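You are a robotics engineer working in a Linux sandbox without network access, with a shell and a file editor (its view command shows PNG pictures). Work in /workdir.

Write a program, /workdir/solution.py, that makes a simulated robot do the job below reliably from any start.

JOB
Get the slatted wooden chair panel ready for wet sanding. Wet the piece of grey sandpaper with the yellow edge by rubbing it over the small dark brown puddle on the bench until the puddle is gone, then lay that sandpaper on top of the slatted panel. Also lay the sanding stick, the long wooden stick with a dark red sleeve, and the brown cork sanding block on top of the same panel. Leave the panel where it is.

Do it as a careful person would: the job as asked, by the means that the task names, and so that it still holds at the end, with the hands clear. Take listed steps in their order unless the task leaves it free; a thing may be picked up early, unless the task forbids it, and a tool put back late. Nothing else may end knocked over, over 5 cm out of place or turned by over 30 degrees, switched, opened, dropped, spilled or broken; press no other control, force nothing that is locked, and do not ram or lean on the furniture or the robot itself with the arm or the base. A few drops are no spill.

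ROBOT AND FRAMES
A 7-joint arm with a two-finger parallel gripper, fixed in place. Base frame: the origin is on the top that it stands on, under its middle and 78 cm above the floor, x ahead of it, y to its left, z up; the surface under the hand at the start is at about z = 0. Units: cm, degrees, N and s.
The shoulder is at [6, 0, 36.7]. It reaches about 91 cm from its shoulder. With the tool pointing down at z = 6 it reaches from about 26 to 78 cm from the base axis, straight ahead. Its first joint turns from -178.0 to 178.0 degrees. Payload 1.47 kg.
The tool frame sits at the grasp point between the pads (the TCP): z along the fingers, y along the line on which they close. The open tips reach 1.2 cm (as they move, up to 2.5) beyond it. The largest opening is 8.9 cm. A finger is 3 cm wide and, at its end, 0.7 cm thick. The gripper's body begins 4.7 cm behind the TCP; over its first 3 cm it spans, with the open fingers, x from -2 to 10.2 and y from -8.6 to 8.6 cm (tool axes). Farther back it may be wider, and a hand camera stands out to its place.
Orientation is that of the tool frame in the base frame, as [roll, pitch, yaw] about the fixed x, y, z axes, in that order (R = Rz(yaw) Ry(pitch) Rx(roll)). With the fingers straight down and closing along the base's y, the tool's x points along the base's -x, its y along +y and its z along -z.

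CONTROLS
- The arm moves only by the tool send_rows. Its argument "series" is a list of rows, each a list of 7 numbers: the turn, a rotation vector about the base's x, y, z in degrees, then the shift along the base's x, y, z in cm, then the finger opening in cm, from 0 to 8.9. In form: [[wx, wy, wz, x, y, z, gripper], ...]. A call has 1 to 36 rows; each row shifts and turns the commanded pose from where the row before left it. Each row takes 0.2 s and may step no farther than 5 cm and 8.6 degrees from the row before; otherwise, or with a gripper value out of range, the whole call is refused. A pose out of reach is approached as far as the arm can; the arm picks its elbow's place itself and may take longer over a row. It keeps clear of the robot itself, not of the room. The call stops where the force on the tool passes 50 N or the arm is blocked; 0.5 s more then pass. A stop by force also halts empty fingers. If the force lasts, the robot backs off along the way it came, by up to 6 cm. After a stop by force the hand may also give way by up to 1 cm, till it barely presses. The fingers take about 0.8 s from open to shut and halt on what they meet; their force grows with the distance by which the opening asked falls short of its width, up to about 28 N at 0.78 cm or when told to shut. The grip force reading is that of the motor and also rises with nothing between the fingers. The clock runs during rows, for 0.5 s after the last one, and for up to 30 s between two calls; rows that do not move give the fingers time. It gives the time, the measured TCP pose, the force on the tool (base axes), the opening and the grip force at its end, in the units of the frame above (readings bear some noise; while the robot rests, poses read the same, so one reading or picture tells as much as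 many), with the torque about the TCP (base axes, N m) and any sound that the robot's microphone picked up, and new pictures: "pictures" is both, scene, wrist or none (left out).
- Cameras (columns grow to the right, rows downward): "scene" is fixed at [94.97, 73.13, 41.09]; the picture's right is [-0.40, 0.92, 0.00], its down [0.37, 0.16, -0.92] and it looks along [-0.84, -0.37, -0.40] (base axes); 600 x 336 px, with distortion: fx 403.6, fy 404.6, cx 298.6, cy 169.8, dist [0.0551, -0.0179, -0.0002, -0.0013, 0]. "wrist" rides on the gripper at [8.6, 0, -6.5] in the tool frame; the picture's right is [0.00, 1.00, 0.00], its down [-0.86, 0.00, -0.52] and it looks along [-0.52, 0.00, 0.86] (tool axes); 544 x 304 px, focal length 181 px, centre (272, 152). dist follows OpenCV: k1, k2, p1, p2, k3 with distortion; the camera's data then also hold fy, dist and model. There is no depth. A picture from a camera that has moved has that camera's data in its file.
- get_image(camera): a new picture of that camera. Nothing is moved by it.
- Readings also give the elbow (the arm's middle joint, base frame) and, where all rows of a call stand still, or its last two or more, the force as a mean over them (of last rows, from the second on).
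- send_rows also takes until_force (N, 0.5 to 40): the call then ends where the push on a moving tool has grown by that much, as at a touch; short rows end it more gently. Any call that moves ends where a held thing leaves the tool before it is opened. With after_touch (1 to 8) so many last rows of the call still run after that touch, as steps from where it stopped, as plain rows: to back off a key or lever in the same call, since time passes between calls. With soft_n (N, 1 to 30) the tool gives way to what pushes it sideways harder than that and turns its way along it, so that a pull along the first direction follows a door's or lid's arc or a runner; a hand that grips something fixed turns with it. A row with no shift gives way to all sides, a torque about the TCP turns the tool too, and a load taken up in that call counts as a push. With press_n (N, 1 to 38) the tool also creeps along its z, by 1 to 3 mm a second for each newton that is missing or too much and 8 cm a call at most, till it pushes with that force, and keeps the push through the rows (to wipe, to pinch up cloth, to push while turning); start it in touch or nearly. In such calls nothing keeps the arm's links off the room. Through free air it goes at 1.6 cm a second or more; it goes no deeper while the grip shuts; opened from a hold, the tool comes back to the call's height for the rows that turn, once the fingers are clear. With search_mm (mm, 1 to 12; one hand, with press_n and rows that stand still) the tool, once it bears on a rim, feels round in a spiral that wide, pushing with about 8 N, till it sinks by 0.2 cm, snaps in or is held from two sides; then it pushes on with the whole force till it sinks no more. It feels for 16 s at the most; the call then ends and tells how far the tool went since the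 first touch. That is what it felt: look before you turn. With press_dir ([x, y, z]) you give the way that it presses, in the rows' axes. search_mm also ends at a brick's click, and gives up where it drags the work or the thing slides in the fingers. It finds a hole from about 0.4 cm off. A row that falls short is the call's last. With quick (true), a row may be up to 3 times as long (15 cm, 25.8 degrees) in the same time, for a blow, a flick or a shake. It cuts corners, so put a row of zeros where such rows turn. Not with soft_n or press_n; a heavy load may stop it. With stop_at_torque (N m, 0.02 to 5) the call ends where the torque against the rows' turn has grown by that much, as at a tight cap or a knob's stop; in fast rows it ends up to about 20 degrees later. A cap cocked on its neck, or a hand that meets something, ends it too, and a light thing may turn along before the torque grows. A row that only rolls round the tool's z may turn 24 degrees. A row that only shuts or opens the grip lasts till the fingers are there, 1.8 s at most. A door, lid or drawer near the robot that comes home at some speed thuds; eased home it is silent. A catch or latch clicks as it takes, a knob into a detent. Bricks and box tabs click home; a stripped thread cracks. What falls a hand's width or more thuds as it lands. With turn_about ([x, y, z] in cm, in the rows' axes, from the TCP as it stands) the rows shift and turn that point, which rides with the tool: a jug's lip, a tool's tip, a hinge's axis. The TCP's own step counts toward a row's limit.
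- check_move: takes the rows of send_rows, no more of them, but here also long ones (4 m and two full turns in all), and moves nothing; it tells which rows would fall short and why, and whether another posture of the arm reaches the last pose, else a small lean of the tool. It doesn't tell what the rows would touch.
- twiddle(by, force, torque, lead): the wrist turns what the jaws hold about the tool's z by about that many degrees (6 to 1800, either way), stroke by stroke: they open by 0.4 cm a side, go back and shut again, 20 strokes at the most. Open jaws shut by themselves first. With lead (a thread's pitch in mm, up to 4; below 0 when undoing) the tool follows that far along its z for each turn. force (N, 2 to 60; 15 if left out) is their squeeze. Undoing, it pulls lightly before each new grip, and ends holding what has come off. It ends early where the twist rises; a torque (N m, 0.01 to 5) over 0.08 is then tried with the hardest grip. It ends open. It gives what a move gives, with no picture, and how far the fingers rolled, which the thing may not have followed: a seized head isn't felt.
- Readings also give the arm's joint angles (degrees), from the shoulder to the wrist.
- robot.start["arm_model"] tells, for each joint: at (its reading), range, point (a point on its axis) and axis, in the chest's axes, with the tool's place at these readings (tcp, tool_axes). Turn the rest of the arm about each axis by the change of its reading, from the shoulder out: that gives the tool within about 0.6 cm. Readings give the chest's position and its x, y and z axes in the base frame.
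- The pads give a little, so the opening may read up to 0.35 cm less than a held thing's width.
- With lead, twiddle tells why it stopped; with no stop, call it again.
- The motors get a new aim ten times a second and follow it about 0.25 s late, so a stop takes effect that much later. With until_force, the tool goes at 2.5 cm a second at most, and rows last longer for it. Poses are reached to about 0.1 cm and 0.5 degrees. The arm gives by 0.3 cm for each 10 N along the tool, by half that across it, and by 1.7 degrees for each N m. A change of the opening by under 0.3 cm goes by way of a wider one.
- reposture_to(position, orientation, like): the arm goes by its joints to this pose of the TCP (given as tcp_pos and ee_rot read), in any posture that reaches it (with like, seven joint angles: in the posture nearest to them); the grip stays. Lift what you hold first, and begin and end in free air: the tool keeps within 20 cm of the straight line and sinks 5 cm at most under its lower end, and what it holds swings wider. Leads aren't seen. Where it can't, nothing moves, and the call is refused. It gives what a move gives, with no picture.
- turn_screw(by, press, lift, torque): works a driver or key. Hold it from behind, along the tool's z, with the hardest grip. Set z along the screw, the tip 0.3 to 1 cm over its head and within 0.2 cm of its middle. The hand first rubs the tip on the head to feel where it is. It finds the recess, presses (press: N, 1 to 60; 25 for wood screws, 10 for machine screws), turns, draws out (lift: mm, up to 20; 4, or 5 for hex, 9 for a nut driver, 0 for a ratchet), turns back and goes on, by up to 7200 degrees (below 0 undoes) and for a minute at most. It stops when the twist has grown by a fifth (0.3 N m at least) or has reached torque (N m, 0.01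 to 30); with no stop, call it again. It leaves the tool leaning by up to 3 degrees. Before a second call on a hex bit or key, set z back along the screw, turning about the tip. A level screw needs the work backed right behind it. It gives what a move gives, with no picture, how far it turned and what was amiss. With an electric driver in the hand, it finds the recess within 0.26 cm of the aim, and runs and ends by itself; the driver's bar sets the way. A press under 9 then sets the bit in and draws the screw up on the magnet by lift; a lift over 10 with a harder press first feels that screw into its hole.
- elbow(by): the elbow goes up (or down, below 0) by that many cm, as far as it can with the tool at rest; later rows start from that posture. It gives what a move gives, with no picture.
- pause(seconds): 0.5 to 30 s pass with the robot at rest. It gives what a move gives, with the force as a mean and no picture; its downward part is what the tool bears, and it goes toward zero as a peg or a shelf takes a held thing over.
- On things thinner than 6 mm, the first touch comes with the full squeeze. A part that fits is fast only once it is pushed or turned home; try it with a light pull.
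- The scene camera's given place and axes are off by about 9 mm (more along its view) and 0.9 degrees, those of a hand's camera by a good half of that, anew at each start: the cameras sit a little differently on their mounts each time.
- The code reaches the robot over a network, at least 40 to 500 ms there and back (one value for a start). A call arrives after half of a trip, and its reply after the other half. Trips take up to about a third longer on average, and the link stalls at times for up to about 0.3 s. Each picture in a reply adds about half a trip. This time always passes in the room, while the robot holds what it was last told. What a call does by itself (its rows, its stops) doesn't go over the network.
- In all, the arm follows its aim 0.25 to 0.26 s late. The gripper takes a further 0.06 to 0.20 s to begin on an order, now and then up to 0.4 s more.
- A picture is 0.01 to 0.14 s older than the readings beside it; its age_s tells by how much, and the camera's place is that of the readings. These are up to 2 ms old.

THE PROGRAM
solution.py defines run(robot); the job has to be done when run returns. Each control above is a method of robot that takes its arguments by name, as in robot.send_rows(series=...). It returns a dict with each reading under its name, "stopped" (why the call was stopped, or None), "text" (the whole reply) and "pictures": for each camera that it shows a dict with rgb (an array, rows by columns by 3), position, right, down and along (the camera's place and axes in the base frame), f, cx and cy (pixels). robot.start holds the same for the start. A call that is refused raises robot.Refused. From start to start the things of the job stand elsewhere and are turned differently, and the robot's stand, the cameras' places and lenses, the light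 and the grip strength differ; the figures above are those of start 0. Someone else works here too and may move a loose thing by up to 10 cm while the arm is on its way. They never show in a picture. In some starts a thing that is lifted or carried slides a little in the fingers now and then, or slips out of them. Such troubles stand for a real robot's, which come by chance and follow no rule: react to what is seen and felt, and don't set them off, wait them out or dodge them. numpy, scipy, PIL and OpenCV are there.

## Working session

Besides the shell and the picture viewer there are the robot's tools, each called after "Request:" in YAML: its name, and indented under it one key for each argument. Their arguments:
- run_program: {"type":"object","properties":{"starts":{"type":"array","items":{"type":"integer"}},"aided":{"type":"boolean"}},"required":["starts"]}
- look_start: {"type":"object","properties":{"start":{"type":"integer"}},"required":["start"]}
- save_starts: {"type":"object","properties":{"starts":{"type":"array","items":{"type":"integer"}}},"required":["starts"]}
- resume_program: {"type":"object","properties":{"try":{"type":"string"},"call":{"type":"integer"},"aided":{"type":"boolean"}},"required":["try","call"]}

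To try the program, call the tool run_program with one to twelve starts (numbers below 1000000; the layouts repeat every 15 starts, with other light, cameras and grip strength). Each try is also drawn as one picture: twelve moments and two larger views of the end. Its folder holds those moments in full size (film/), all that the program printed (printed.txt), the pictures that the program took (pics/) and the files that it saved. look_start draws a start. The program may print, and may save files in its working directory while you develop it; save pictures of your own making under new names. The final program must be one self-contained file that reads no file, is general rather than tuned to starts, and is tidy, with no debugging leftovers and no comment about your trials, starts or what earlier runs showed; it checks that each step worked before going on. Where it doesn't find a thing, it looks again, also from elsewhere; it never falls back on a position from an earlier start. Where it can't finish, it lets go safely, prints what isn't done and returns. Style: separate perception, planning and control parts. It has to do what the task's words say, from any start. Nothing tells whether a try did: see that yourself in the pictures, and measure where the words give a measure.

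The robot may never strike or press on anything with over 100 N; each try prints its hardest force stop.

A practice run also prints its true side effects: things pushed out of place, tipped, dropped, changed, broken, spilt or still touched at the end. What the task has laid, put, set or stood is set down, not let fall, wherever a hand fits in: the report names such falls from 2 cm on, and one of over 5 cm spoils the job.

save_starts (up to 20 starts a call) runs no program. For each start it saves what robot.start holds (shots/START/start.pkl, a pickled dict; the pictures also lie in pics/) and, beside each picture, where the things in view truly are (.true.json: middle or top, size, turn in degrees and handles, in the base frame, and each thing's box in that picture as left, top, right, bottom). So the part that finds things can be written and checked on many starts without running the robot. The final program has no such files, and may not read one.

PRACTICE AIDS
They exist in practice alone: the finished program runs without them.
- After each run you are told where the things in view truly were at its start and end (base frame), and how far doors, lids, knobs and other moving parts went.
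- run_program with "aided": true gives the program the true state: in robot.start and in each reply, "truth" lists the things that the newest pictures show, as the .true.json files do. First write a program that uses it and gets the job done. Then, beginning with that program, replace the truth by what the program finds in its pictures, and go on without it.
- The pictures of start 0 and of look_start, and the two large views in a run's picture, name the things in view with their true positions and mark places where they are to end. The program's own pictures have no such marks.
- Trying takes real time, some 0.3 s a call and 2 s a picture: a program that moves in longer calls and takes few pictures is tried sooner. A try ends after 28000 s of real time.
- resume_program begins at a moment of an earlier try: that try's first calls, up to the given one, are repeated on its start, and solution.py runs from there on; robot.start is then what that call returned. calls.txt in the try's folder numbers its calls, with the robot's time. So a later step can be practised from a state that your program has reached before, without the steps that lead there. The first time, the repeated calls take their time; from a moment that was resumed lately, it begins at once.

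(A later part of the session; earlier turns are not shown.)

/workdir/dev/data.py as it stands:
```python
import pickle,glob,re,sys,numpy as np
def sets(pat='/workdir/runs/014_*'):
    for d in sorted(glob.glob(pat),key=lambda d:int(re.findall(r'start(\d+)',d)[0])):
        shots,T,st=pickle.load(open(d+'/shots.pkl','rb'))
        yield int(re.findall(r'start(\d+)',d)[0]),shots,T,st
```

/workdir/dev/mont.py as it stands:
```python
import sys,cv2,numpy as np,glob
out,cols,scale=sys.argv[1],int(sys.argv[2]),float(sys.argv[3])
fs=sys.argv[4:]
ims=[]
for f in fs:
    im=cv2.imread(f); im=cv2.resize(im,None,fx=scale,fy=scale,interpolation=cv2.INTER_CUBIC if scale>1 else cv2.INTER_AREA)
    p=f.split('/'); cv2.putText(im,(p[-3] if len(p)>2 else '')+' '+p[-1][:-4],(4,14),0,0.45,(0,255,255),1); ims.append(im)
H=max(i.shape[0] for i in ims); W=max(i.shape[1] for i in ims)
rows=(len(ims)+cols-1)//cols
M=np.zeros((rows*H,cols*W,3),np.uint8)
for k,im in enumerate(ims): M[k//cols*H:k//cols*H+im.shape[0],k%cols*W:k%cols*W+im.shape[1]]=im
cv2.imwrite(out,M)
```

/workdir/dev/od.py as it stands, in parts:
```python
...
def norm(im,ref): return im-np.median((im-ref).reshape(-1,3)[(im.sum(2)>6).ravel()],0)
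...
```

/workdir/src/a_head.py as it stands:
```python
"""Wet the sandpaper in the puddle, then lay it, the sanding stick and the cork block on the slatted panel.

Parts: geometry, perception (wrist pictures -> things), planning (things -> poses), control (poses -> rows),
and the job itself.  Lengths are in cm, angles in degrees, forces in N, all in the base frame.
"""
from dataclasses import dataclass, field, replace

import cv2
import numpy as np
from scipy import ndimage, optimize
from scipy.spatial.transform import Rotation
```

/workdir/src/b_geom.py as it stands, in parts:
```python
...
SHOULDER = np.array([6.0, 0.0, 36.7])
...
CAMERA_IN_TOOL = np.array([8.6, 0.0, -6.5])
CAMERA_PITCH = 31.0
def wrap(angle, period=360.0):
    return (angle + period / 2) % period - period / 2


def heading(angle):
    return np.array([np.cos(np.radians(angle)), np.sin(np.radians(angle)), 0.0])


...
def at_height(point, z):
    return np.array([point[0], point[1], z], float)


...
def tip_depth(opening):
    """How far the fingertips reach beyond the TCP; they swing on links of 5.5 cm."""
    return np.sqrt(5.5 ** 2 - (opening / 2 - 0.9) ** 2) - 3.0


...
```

Request:
run_program:
  starts: [4,5,19,2,3,8]
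  aided: true

```text
start 4: the program ran to its end; ended at 19 s after 6 calls; force stops 0; side effects: sandpaper is still touched; picture: runs/015_start4/film.png
truly, at the start (base frame, cm): grey sandpaper middle [59.0, 63.6, 0.2], its own corners [[61.4, 70.0, 0.4], [54.2, 67.3, 0.2], [56.9, 57.9, 1.1], [64.2, 59.6, 0.0]], 100% lying open; slatted chair panel middle [20.0, 45.8, 1.4], turned 92.0 degrees; sanding stick middle [46.2, 50.7, 1.4], turned -80.0 degrees; sanding block middle [49.0, 23.3, 1.5], turned -46.0 degrees
truly, at the end (base frame, cm): grey sandpaper middle [57.6, 62.1, 2.7], its own corners [[60.5, 67.9, 3.3], [54.4, 64.1, 0.7], [54.1, 57.5, 2.5], [61.1, 59.3, 0.0]], 72% lying open; slatted chair panel middle [20.0, 45.8, 1.4], turned 92.0 degrees; sanding stick middle [46.2, 50.7, 1.4], turned -80.0 degrees; sanding block middle [49.0, 23.3, 1.5], turned -46.0 degrees; crumpled paper scrap middle [79.4, 45.5, 0.6], its own corners [[79.1, 48.9, 0.3], [75.9, 46.7, 0.4], [79.8, 42.0, 0.0], [83.3, 44.9, 0.1]], 100% lying open; crumpled sandpaper scrap middle [76.6, 40.9, 0.4], its own corners [[77.4, 42.3, 0.1], [75.0, 41.5, 0.0], [75.7, 39.3, 0.0], [78.0, 40.5, 0.1]], 100% lying open
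W 4.5 F 6 lean 32.0 tips [58.03 62.39  0.11] [58.  62.4  0. ] [48.0, 85.3, 4.9, 41.1, -8.8, 21.9, 4.1]
[-1.5, 0.0, 5.0]
[0.2, -0.1, 6.4] 0.61 3.5
width 0.56 [57.6, 62.1, 2.7] 0.72 4.7

start 5: the program ran to its end; ended at 18 s after 6 calls; force stops 0; side effects: sandpaper is still touched; picture: runs/015_start5/film.png
truly, at the start (base frame, cm): grey sandpaper middle [59.0, 63.6, 0.2], its own corners [[61.4, 70.0, 0.4], [54.2, 67.3, 0.2], [56.9, 57.9, 1.1], [64.2, 59.6, 0.0]], 100% lying open; slatted chair panel middle [20.0, 45.8, 1.4], turned 92.0 degrees; sanding stick middle [48.5, 53.3, 1.4], turned 101.0 degrees; sanding block middle [52.9, 24.0, 1.5], turned 154.0 degrees
truly, at the end (base frame, cm): grey sandpaper middle [57.3, 62.1, 1.4], its own corners [[58.6, 68.5, 1.2], [53.4, 63.0, 0.0], [53.7, 57.9, 1.7], [61.0, 58.7, 0.0]], 72% lying open; slatted chair panel middle [20.0, 45.8, 1.4], turned 92.0 degrees; sanding stick middle [48.5, 53.3, 1.4], turned 101.0 degrees; sanding block middle [52.9, 24.0, 1.5], turned 154.0 degrees; crumpled paper scrap middle [79.4, 45.5, 0.6], its own corners [[79.1, 48.9, 0.3], [75.9, 46.7, 0.4], [79.8, 42.0, 0.0], [83.3, 44.9, 0.1]], 100% lying open; crumpled sandpaper scrap middle [76.6, 40.9, 0.4], its own corners [[77.4, 42.3, 0.1], [75.0, 41.5, 0.0], [75.7, 39.3, 0.0], [78.0, 40.5, 0.1]], 100% lying open
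W 4.5 F 12 lean 32.0 tips [58.03 62.45  0.12] [58.  62.4  0. ] [46.8, 85.9, 7.7, 40.1, -12.9, 22.6, 5.5]
[-1.1, -1.9, 6.7]
[1.0, -1.9, 11.8] 0.24 6.9
width 0.2 [57.2, 62.1, 1.4] 0.72 3.5

start 19: the program ran to its end; ended at 20 s after 6 calls; force stops 0; side effects: sandpaper is still touched; picture: runs/015_start19/film.png
truly, at the start (base frame, cm): grey sandpaper middle [59.0, 63.6, 0.2], its own corners [[61.4, 70.0, 0.4], [54.2, 67.3, 0.2], [56.9, 57.9, 1.1], [64.2, 59.6, 0.0]], 100% lying open; slatted chair panel middle [20.0, 45.8, 1.4], turned 92.0 degrees; sanding stick middle [46.2, 50.7, 1.4], turned -80.0 degrees; sanding block middle [49.0, 23.3, 1.5], turned -46.0 degrees
truly, at the end (base frame, cm): grey sandpaper middle [57.7, 62.4, 2.5], its own corners [[60.7, 68.1, 2.2], [54.9, 63.7, 0.0], [53.9, 58.0, 3.3], [60.4, 59.8, 0.0]], 57% lying open; slatted chair panel middle [20.0, 45.8, 1.4], turned 92.0 degrees; sanding stick middle [46.2, 50.7, 1.4], turned -80.0 degrees; sanding block middle [49.0, 23.3, 1.5], turned -46.0 degrees; crumpled paper scrap middle [79.4, 45.5, 0.6], its own corners [[79.1, 48.9, 0.3], [75.9, 46.7, 0.4], [79.8, 42.0, 0.0], [83.3, 44.9, 0.1]], 100% lying open
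W 5.5 F 8 lean 32.0 tips [58.07 62.43  0.1 ] [58.  62.4  0. ] [46.6, 86.8, 8.6, 38.8, -14.5, 23.1, 6.1]
[0.1, -1.4, 5.6]
[-0.1, -0.4, 7.5] 0.57 4.2
width 0.15 [57.7, 62.4, 2.5] 0.56 4.7

start 2: the program ran to its end; ended at 14 s after 6 calls; force stops 0; side effects: sandpaper is still touched; picture: runs/015_start2/film.png
truly, at the start (base frame, cm): grey sandpaper middle [54.0, 63.6, 0.2], its own corners [[56.4, 70.0, 0.4], [49.2, 67.3, 0.2], [51.9, 57.9, 1.1], [59.2, 59.6, 0.0]], 100% lying open; slatted chair panel middle [15.0, 45.8, 1.4], turned 92.0 degrees; sanding stick middle [37.9, 56.2, 1.4], turned 87.0 degrees; sanding block middle [41.8, 24.1, 1.5], turned 117.0 degrees
truly, at the end (base frame, cm): grey sandpaper middle [52.5, 61.9, 2.8], its own corners [[54.3, 67.7, 4.7], [48.6, 63.1, 2.6], [49.2, 57.6, 3.8], [55.4, 58.6, 0.3]], 67% lying open; slatted chair panel middle [15.0, 45.8, 1.4], turned 92.0 degrees; sanding stick middle [37.9, 56.2, 1.4], turned 87.0 degrees; sanding block middle [41.8, 24.1, 1.5], turned 117.0 degrees; crumpled paper scrap middle [74.4, 45.5, 0.6], its own corners [[74.1, 48.9, 0.3], [70.9, 46.7, 0.4], [74.8, 42.0, 0.0], [78.3, 44.9, 0.1]], 100% lying open; crumpled sandpaper scrap middle [71.6, 40.9, 0.4], its own corners [[72.4, 42.3, 0.1], [70.0, 41.5, 0.0], [70.7, 39.3, 0.0], [73.0, 40.5, 0.1]], 100% lying open
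W 4.5 F 6 lean 22.0 tips [53.16 62.41  0.14] [53.1 62.4  0. ] [47.4, 82.3, 13.0, 42.3, -19.0, 34.5, 7.5]
[-0.9, -0.1, 5.4]
[0.1, 1.1, 6.4] 0.18 25.6
width 0.18 [52.5, 61.9, 2.8] 0.68 4.9

start 3: the program ran to its end; ended at 20 s after 6 calls; force stops 0; side effects: sandpaper is still touched; picture: runs/015_start3/film.png
truly, at the start (base frame, cm): grey sandpaper middle [54.0, 63.6, 0.2], its own corners [[56.4, 70.0, 0.4], [49.2, 67.3, 0.2], [51.9, 57.9, 1.1], [59.2, 59.6, 0.0]], 100% lying open; slatted chair panel middle [15.0, 45.8, 1.4], turned 92.0 degrees; sanding stick middle [40.5, 48.0, 1.4], turned 93.0 degrees; sanding block middle [42.4, 16.9, 1.5], turned -100.0 degrees
truly, at the end (base frame, cm): grey sandpaper middle [52.9, 62.1, 1.8], its own corners [[55.7, 67.9, 2.1], [49.5, 64.1, 0.0], [50.0, 57.0, 2.3], [56.8, 59.3, 0.0]], 71% lying open; slatted chair panel middle [15.0, 45.8, 1.4], turned 92.0 degrees; sanding stick middle [40.5, 48.0, 1.4], turned 93.0 degrees; sanding block middle [42.4, 16.9, 1.5], turned -100.0 degrees; crumpled sandpaper scrap middle [71.6, 40.9, 0.4], its own corners [[72.4, 42.3, 0.1], [70.0, 41.5, 0.0], [70.7, 39.3, 0.0], [73.0, 40.5, 0.1]], 100% lying open
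W 3.6 F 10 lean 22.0 tips [53.14 62.44  0.09] [53.1 62.4  0. ] [47.2, 82.7, 13.8, 41.6, -19.5, 35.3, 7.3]
[-1.2, -2.5, 6.8]
[0.5, 0.4, 9.6] 0.75 3.0
width 0.15 [52.9, 62.1, 1.7] 0.72 3.6

start 8: the program ran to its end; ended at 19 s after 6 calls; force stops 0; side effects: sandpaper is still touched; picture: runs/015_start8/film.png
truly, at the start (base frame, cm): grey sandpaper middle [62.0, 28.0, 0.2], its own corners [[68.2, 30.9, 0.4], [61.2, 34.1, 0.2], [56.4, 25.5, 1.1], [62.8, 21.5, 0.0]], 100% lying open; slatted chair panel middle [21.7, 43.0, 1.4], turned 47.0 degrees; sanding stick middle [48.5, 28.5, 1.4], turned 51.0 degrees; sanding block middle [24.5, 8.0, 1.5], turned -94.0 degrees; crumpled sandpaper scrap middle [58.3, -0.4, 0.4], its own corners [[59.9, 0.0, 0.1], [57.7, 1.1, 0.0], [56.6, -0.9, 0.0], [59.1, -1.8, 0.1]], 100% lying open; crumpled paper scrap middle [63.6, 0.9, 0.6], its own corners [[65.8, 3.4, 0.3], [61.9, 4.2, 0.4], [61.4, -2.0, 0.0], [66.0, -2.4, 0.1]], 100% lying open
truly, at the end (base frame, cm): grey sandpaper middle [60.1, 27.0, 2.4], its own corners [[66.0, 29.9, 4.0], [59.6, 31.0, 0.6], [54.7, 24.4, 3.4], [61.3, 22.5, 0.0]], 71% lying open; slatted chair panel middle [21.7, 43.0, 1.4], turned 47.0 degrees; sanding stick middle [48.5, 28.5, 1.4], turned 51.0 degrees; sanding block middle [24.5, 8.0, 1.5], turned -94.0 degrees; crumpled paper scrap middle [63.6, 0.9, 0.6], its own corners [[65.8, 3.4, 0.3], [61.9, 4.2, 0.4], [61.4, -2.0, 0.0], [66.0, -2.4, 0.1]], 100% lying open; crumpled sandpaper scrap middle [58.3, -0.4, 0.4], its own corners [[59.9, 0.0, 0.1], [57.7, 1.1, 0.0], [56.6, -0.9, 0.0], [59.1, -1.8, 0.1]], 100% lying open
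W 4.5 F 8 lean 0.0 tips [60.74 27.36  0.14] [60.7 27.3  0. ] [17.6, 54.6, 10.5, 88.7, -13.7, 37.9, 7.9]
[-1.9, -0.6, 7.5]
[-2.0, 0.1, 7.4] 0.59 4.6
width 0.5 [60.1, 27.0, 2.5] 0.75 4.2
```

```bash
cd /workdir; python3 dev/mont.py tmp/a.png 6 0.55 $(for s in 4 5 19 2 3 8; do ls runs/015_start$s/pics/*_wrist.png | tail -3; done)
```

```text
(no output)
```

View /workdir/tmp/a.png

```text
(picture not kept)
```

```bash
cd /workdir; cat > src/c_percept.py <<'EOF'
# -------------------------------------------------------------------------------------------------- perception

PANEL_TOP = 2.7


def ramp(value, low, high):
    """0 at low, 1 at high, level beyond."""
    return np.clip((value - low) / (high - low), 0.0, 1.0)


def grid(centre, reach, cell, z):
    """A square of points on a level plane; rows run along y, columns along x."""
    ticks = np.arange(-round(reach / cell), round(reach / cell) + 1) * cell
    x, y = np.meshgrid(centre[0] + ticks, centre[1] + ticks)
    return np.dstack([x, y, np.full_like(x, z)])


class HandCamera:
    """What stays the same through a run: the error of the mount (turn, shift) and the bench's tint in its pictures."""

    def __init__(self):
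        self.mount = np.zeros(6)
        self.bench_tint = np.array([0.22, -0.02])


class View:
    """One wrist picture, as brightness and two tints: warmth (red over blue) and magenta (both over green)."""

    def __init__(self, picture, camera, opening):
        self.picture, self.camera, self.opening = picture, camera, opening
        rgb = np.log(cv2.GaussianBlur(picture["rgb"].astype(np.float32), (0, 0), 0.7) + 4)
        red, self.light, blue = cv2.split(rgb)
        self.tint = np.dstack([red - blue, red + blue - 2 * self.light])

    def frame(self, mount=None):
        mount = self.camera.mount if mount is None else mount
        axes = np.column_stack([self.picture[k] for k in ("right", "down", "along")])
        return self.picture["position"] + axes @ mount[3:], axes @ Rotation.from_rotvec(mount[:3], True).as_matrix()

    def pixels(self, points):
        origin, axes = self.frame()
        local = (points - origin) @ axes
        flat = local[..., :2] / np.maximum(local[..., 2:], 1e-3) * self.picture["f"]
        return np.clip(flat + [self.picture["cx"], self.picture["cy"]], -1e4, 1e4).astype(np.float32)

    def ground(self, pixels, z, mount=None):
        """Where the rays through these pixels meet the height z."""
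        origin, axes = self.frame(mount)
        flat = (pixels - [self.picture["cx"], self.picture["cy"]]) / self.picture["f"]
        rays = np.concatenate([flat, np.ones_like(flat[..., :1])], -1) @ axes.T
        return origin + rays * ((z - origin[2]) / np.minimum(rays[..., 2], -1e-3))[..., None]

    def clear(self):
        """1 where the picture shows the room, 0 where it shows the gripper."""
        mask = np.ones(self.light.shape, np.float32)
        pitch = np.radians(CAMERA_PITCH)
        tool = np.array([[0, 1, 0], [-np.cos(pitch), 0, -np.sin(pitch)], [-np.sin(pitch), 0, np.cos(pitch)]])
        half, tip = self.opening / 2, tip_depth(self.opening)
        finger = [(x, half + y, tip - z) for x in (-1.7, 1.7) for y, z in ((-0.2, -0.2), (1.0, -0.2), (1.8, 6), (-0.2, 6))]
        knuckle = [(x, y, z) for x in (-1.7, 1.8) for y, z in ((half - 0.3, tip - 4.5), (half + 1.8, tip - 4.5),
                                                               (half / 2 + 4.5, -6), (0, -6))]
        for part in (finger, knuckle):
            for side in (1, -1):
                local = (np.array(part) * [1, side, 1] - CAMERA_IN_TOOL) @ tool.T - self.camera.mount[3:]
                corners = local[:, :2] / local[:, 2:] * self.picture["f"] + [self.picture["cx"], self.picture["cy"]]
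                cv2.fillConvexPoly(mask, cv2.convexHull(corners.astype(np.int32)), 0)
        mask[-14:] = 0
        return mask

    def sample(self, image, points):
        pixels = self.pixels(points)
        return cv2.remap(image.astype(np.float32), pixels[..., 0], pixels[..., 1], cv2.INTER_LINEAR)

    def weight(self, points):
        """How well the view shows these points: 0 if hidden, more from close by."""
        distance = np.linalg.norm(points - self.frame()[0], axis=-1)
        return (self.sample(self.clear(), points) > 0.99) * (30.0 / distance) ** 4

    def cue(self, name):
        """For each pixel, from 0 to 1, how well it fits a material."""
        warmth, magenta = cv2.split(self.tint - self.camera.bench_tint.astype(np.float32))
        return CUES[name](warmth, magenta, self.light - np.percentile(self.light, 70))


CUES = {
    "varnish": lambda warmth, magenta, light: ramp(warmth, 0.25, 0.42) * ramp(magenta, 0.2, 0.1) * ramp(light, -1.2, -0.9),
    "cork": lambda warmth, magenta, light: ramp(warmth, 0.12, 0.24) * ramp(magenta, 0.25, 0.12) * ramp(light, -1.2, -0.9),
    "sleeve": lambda warmth, magenta, light: ramp(magenta, 0.15, 0.35) * ramp(warmth, -0.2, -0.05),
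    "olive": lambda warmth, magenta, light: ramp(magenta, -0.02, -0.10) * ramp(warmth, 0.35, 0.2),
    "blue": lambda warmth, magenta, light: ramp(warmth, -0.14, -0.26) * ramp(light, -0.8, -0.5),
    "yellow": lambda warmth, magenta, light: ramp(magenta, -0.05, -0.14) * ramp(light, -0.3, -0.05),
    "puddle": lambda warmth, magenta, light: ramp(warmth, 0.7, 1.1) * ramp(light, -0.4, -0.7),
}


@dataclass(frozen=True)
class Shape:
    """A thing seen from above: patches (cue, weight, u from, u to, v from, v to) in its own axes, at a height."""
    height: float
    patches: tuple
    period: float
    least_score: float

    @property
    def reach(self):
        return max(np.hypot(max(-u0, u1), max(-v0, v1)) for _, _, u0, u1, v0, v1 in self.patches)

    def kernels(self, yaw, cell):
        points = grid((0, 0), self.reach + cell, cell, 0)
        u, v = points @ heading(yaw), points @ heading(yaw + 90)
        kernels = {}
        for cue, weight, u0, u1, v0, v1 in self.patches:
            cover = ramp(np.minimum(u - u0, u1 - u), -cell / 2, cell / 2) * ramp(np.minimum(v - v0, v1 - v), -cell / 2, cell / 2)
            kernels[cue] = kernels.get(cue, 0) + (weight * cover / cover.sum()).astype(np.float32)
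        return kernels


@dataclass(frozen=True)
class Sighting:
    """A shape found with its middle at pos (z: what it rests on) and its u axis toward yaw."""
    shape: Shape
    pos: np.ndarray
    yaw: float
    score: float

    def point(self, u, v=0.0):
        return self.pos + heading(self.yaw) * u + heading(self.yaw + 90) * v

    def local(self, points):
        return (points - self.pos) @ heading(self.yaw), (points - self.pos) @ heading(self.yaw + 90)

    def covers(self, points, half_length, half_width):
        u, v = self.local(points)
        return (np.abs(u) < half_length) & (np.abs(v) < half_width)


def framed(cue, weight, u0, u1, v0, v1, rim):
    """A patch of a material, with a rim all round where there is none."""
    return ((cue, weight, u0, u1, v0, v1),
            (cue, -weight * 0.3, u0, u1, v1, v1 + rim), (cue, -weight * 0.3, u0, u1, v0 - rim, v0),
            (cue, -weight * 0.2, u1, u1 + rim, v0, v1), (cue, -weight * 0.2, u0 - rim, u0, v0, v1))


PANEL = Shape(PANEL_TOP, tuple(
    [("varnish", 0.15, u - 4.2, u + 4.2, -10, 10) for u in (-19, -6.35, 6.35, 19)]
    + [("varnish", -0.14, u - 1.9, u + 1.9, -9.5, 9.5) for u in (-25.4, -12.7, 0, 12.7, 25.4)]
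    + [("varnish", 0.2, -29, 29, v - 3.4, v + 3.4) for v in (-13.8, 13.8)]
    + [("varnish", -0.15, -29, 29, v - 1.5, v + 1.5) for v in (-18.7, 18.7)]), 180, 0.55)
PAPER = Shape(0.3, framed("blue", 0.6, -5.1, 3.5, -3.7, 3.7, 1.5) + framed("yellow", 0.4, 3.6, 5.1, -3.6, 3.6, 1.5), 360, 0.4)
STICK = Shape(1.5, framed("sleeve", 0.7, 2.0, 17.0, -1.1, 1.1, 2.5) + framed("olive", 0.3, -18.3, 0.5, -1.2, 1.2, 1.5), 360, 0.4)
BLOCK = Shape(1.8, framed("cork", 1.0, -5.6, 5.6, -3.2, 3.2, 1.5), 180, 0.6)
PUDDLE = Shape(0.1, framed("puddle", 1.0, -1.7, 1.7, -1.7, 1.7, 3.0), 1, 0.3)


def top_view(views, cue, points):
    """A cue on a plane, merged over views, with the weight that each point has."""
    weights = [view.weight(points) for view in views]
    total = np.sum(weights, axis=0)
    merged = np.sum([w * view.sample(view.cue(cue), points) for w, view in zip(weights, views)], axis=0)
    return merged / np.maximum(total, 1e-9), total


def best_match(views, shape, centre, reach, cell, yaws, blind):
    points = grid(centre, reach + shape.reach + cell, cell, centre[2] + shape.height)
    maps = {}
    for cue in {patch[0] for patch in shape.patches}:
        values, weight = top_view(views, cue, points)
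        maps[cue] = np.where(weight > 0, values * ~blind(points) if blind else values, 0.3).astype(np.float32)
    allowed = np.linalg.norm(points[..., :2] - centre[:2], axis=-1) <= reach
    best = None
    for yaw in yaws:
        score = sum(cv2.filter2D(maps[cue], -1, kernel) for cue, kernel in shape.kernels(yaw, cell).items()) * allowed
        peak = np.unravel_index(score.argmax(), score.shape)
        if best is None or score[peak] > best.score:
            best = Sighting(shape, at_height(points[peak], centre[2]), float(yaw), float(score[peak]))
    return best


def find(views, shape, centre, reach, blind=None):
    """The best fit of a shape within reach of centre, resting at centre's height; blind(points) marks what to ignore."""
    turn = min(12.0, 70.0 / shape.reach)
    rough = best_match(views, shape, centre, reach, 0.5, np.arange(0, shape.period, turn), blind)
    yaws = rough.yaw + np.linspace(-turn, turn, 13) if shape.period > 1 else [0.0]
    fine = best_match(views, shape, rough.pos, 1.5, 0.15, yaws, blind)
    return fine if fine.score >= shape.least_score else None


def bench_tint(views):
    """The commonest tint among the bright, greyish spots within the arm's reach."""
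    points = grid(SHOULDER, 80, 1.0, 0)
    within = np.linalg.norm(points[..., :2] - SHOULDER[:2], axis=-1) < 80
    tints = np.vstack([view.sample(view.tint, points)[
        within & (view.weight(points) > 0) & (view.sample(view.light, points) > np.median(view.light))] for view in views])
    guess = np.array([0.24, -0.02])
    for window in (0.2, 0.12, 0.1, 0.1):
        guess = np.median(tints[np.linalg.norm(tints - guess, axis=1) < window], axis=0)
    return guess


def relief(view, points):
    """The fine pattern of a surface as seen from straight above."""
    light = view.sample(view.light, points)
    return cv2.GaussianBlur(light, (0, 0), 1.0) - cv2.GaussianBlur(light, (0, 0), 4.0)


def tie_points(first, second, panel):
    """Pixels of two views that show the same spot of the bench or the panel, with that spot's height."""
    cell, half, slack = 0.25, 14, 10
    ties = []
    for z in (0.0, PANEL_TOP):
        points = grid(panel.pos, 70, cell, z)
        usable = (first.weight(points) > 0.02) & (second.weight(points) > 0.02)
        usable &= panel.covers(points, 34, 21) if z else ~panel.covers(points, 32, 19)
        usable = ndimage.minimum_filter(usable, 2 * half + 5, mode="constant")
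        a, b = relief(first, points), relief(second, points)
        for row, col in np.argwhere(usable[2 * half:-2 * half:half, 2 * half:-2 * half:half]) * half + 2 * half:
            wide = half + slack
            fit = cv2.matchTemplate(b[row - wide:row + wide + 1, col - wide:col + wide + 1],
                                    a[row - half:row + half + 1, col - half:col + half + 1], cv2.TM_CCOEFF_NORMED)
            top = np.argwhere(fit > fit.max() - 0.1)
            if fit.max() > 0.7 and np.ptp(top, axis=0).max() <= 4 and 0 < top.min() and top.max() < 2 * slack:
                down, right = np.average(top, axis=0, weights=fit[tuple(top.T)] - fit.max() + 0.1) - slack
                spot = points[row, col]
                ties.append([*first.pixels(spot), *second.pixels(spot + [right * cell, down * cell, 0]), z])
    return np.array(ties).reshape(-1, 5)


def fit_mount(views, panel):
    """The turn and shift of the hand camera on its mount that make the views agree best."""
    pairs = [(a, b, tie_points(a, b, panel)) for k, a in enumerate(views) for b in views[:k]]

    def misfit(mount):
        apart = [(a.ground(t[:, :2], t[:, 4], mount) - b.ground(t[:, 2:4], t[:, 4], mount))[:, :2].ravel()
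                 for a, b, t in pairs]
        return np.concatenate(apart + [mount * 0.3])

    return optimize.least_squares(misfit, np.zeros(6), loss="soft_l1", f_scale=0.1).x


EOF
cat > dev/t1.py <<'EOF'
import sys,time; sys.path.insert(0,'/workdir/dev')
from data import *
exec(''.join(open('/workdir/src/'+f).read() for f in ['a_head.py','b_geom.py','c_percept.py']))
def err(s,t,per=180):
    if s is None: return '   NONE            '
    return '%.2f(%+.1f %+.1f %+3.0f)'%(s.score,*(s.pos[:2]-t['centre'][:2]),wrap(s.yaw-t.get('yaw',s.yaw),per))
ims=[]
for n,shots,T,st in sets(sys.argv[1] if len(sys.argv)>1 else '/workdir/runs/014_*'):
    t0=time.time()
    cam=HandCamera(); V=[View(s[1],cam,8.9) for s in shots]; S=V[:3]
    cam.bench_tint=bench_tint(S); c=at_height(SHOULDER,0)
    P=find(S,PANEL,c,75)
    cam.mount=fit_mount(S+[View(st['wrist'],cam,8.9)],P); P=find(S,PANEL,P.pos,3)
    onp=lambda p:P.covers(p,31.5,17.7)
    r=[find(S,sh,c,92,onp) for sh in (PAPER,STICK,BLOCK)]
    pud=find(V[3:4],PUDDLE,r[0].pos,25,onp)
    r2=[find([v],sh,x.pos,12,onp) if x else None for v,sh,x in zip(V[3:],(PAPER,STICK,BLOCK),r)]
    N=['grey sandpaper','sanding stick','sanding block']
    print('%2d'%n,cam.bench_tint.round(2),err(P,T['slatted chair panel']),*[err(x,T[k]) for x,k in zip(r,N)],'|',*[err(x,T[k]) for x,k in zip(r2,N)],'%.2f'%pud.score if pud else None,'%.0fs'%(time.time()-t0))
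    print('      ',cam.mount.round(2))
    ims.append(V[5].picture['rgb'][:,:,::-1]*(0.5+0.5*V[5].clear()[...,None]))
cv2.imwrite('/workdir/tmp/a.png',np.vstack([np.hstack(ims[i:i+3]) for i in range(0,6,3)]))
EOF
python3 dev/t1.py
```

```text
 1 [ 0.13 -0.02] 0.84(+0.2 -0.1  +0) 0.71(-0.1 -0.1  +0) 0.80(-0.1 -0.2  +1) 0.83(-0.1 -0.1  +0) | 0.80(-0.1 -0.1  +0) 0.78(+0.3 -1.2  -0) 0.83(-0.4 -0.2  +0) 0.85 13s
       [-0.12  0.48  0.11  0.22 -0.44 -0.63]
 2 [ 0.24 -0.06] 0.81(+0.2 +0.1  +0) 0.68(+0.0 +0.0  +0) 0.77(-0.0 +0.9  +1) 0.83(-0.1 +0.2  +1) | 0.80(+0.0 +0.0  +0) 0.54(+0.1 +0.1  +1) 0.79(+0.1 +0.1  -0) 0.84 13s
       [ 0.25  0.41 -0.33  0.33  0.19  0.73]
 3 [ 0.19 -0.02] 0.81(+0.2 +0.1  +0) 0.76(+0.0 -0.1  +0) 0.77(+0.0 +0.6  +1) 0.84(+0.1 +0.2  +1) | 0.82(+0.0 +0.0  +0) 0.61(+0.1 -0.1  +1) 0.87(+0.1 -0.1  -1) 0.82 11s
       [ 0.14 -0.5   0.04  0.08 -0.31 -0.83]
 4 [ 0.21 -0.04] 0.82(+0.0 -0.1  -0) 0.68(+0.0 -0.1  +0) 0.77(+0.1 -0.1  +1) 0.82(-0.4 +0.1  -1) | 0.79(+0.0 -0.1  +0) 0.78(+0.3 -1.2  -0) 0.77(-0.5 +0.4  +1) 0.85 13s
       [ 0.23 -0.08  0.47  0.08  0.47  0.33]
 5 [ 0.33 -0.06] 0.82(+0.1 +0.1  +0) 0.76(+0.0 +0.0  +0) 0.75(-0.4 +0.9  -0) 0.78(-0.2 +0.1  +0) | 0.83(+0.0 +0.0  +0) 0.59(+0.0 +0.0  +0) 0.82(-0.3 +0.3  +0) 0.85 11s
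       [ 0.23  0.22 -0.08  0.34  0.25 -0.83]
 6 [ 0.23 -0.03] 0.82(+0.3 +0.1  -0) 0.74(+0.0 -0.1  +0) 0.77(-0.1 +0.5  -0) 0.79(+0.1 +0.1  +2) | 0.81(+0.1 -0.1  +0) 0.59(+0.0 +0.0  -0) 0.84(+0.1 +0.0  +0) 0.83 12s
       [ 0.19  0.03  0.08  0.07 -0.09 -0.8 ]
 7 [ 0.27 -0.03] 0.82(+0.2 -0.1  +0) 0.68(-0.3 -0.2  +0) 0.78(-0.1 -0.2  +1) 0.79(-0.2 +0.0  -0) | 0.62(-0.3 -0.2  +0) 0.77(+0.1 -1.2  +1)    NONE             0.83 15s
       [ 0.11  0.   -0.69  0.18  0.31 -0.5 ]
 8 [ 0.22 -0.01] 0.83(+0.2 -0.1  +0) 0.79(-0.1 +0.1  +0) 0.80(+0.1 +0.5  +1) 0.60(+0.1 +0.0  -2) | 0.83(-0.1 +0.0  +0) 0.62(-0.1 -0.1  +0) 0.76(+0.1 -0.5  -1) 0.83 14s
       [-0.66  0.06  0.19  0.33 -0.57 -0.15]
 9 [ 0.14 -0.04] 0.83(+0.2 +0.1  +0) 0.77(+0.0 -0.1  +0) 0.79(+0.1 +0.0  +1) 0.82(+0.1 +0.2  +1) | 0.82(+0.0 -0.1  +0) 0.79(+0.3 -1.0  +1) 0.87(+0.2 -0.3  -0) 0.82 14s
       [ 0.05  0.01  0.21  0.34  0.26 -0.79]
13 [ 0.25 -0.06] 0.84(+0.2 -0.1  +0) 0.77(+0.0 +0.0  +0) 0.79(+0.1 -0.3  +1) 0.77(-0.1 +0.1  -1) | 0.82(+0.0 -0.1  +0) 0.78(+0.2 -1.1  -0) 0.83(-0.1 -0.0  -1) 0.85 14s
       [ 0.33  0.25 -0.08  0.11 -0.36 -0.39]
14 [ 0.21 -0.03] 0.84(-0.1 -0.1  +0) 0.75(-0.1 -0.1  +0) 0.77(-0.1 +0.0  +1) 0.79(-0.1 -0.1  +1) | 0.81(+0.0 -0.1  +0) 0.76(+0.1 -1.1  -0) 0.83(-0.1 +0.0  -0) 0.86 14s
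       [-0.49 -0.17 -0.19  0.59 -0.12 -0.78]
15 [ 0.23 -0.05] 0.83(+0.2 +0.0  +0) 0.69(-0.1 -0.1  +0) 0.79(+0.0 -0.1  +0) 0.85(-0.2 +0.2  +0) | 0.78(-0.1 -0.1  +0) 0.78(+0.1 -1.2  +0) 0.71(-0.2 +0.1  +0) 0.85 12s
       [-0.09 -0.   -0.07  0.24 -0.17  0.04][ WARN:0@156.780] global loadsave.cpp:1063 imwrite_ Unsupported depth image for selected encoder is fallbacked to CV_8U.
```

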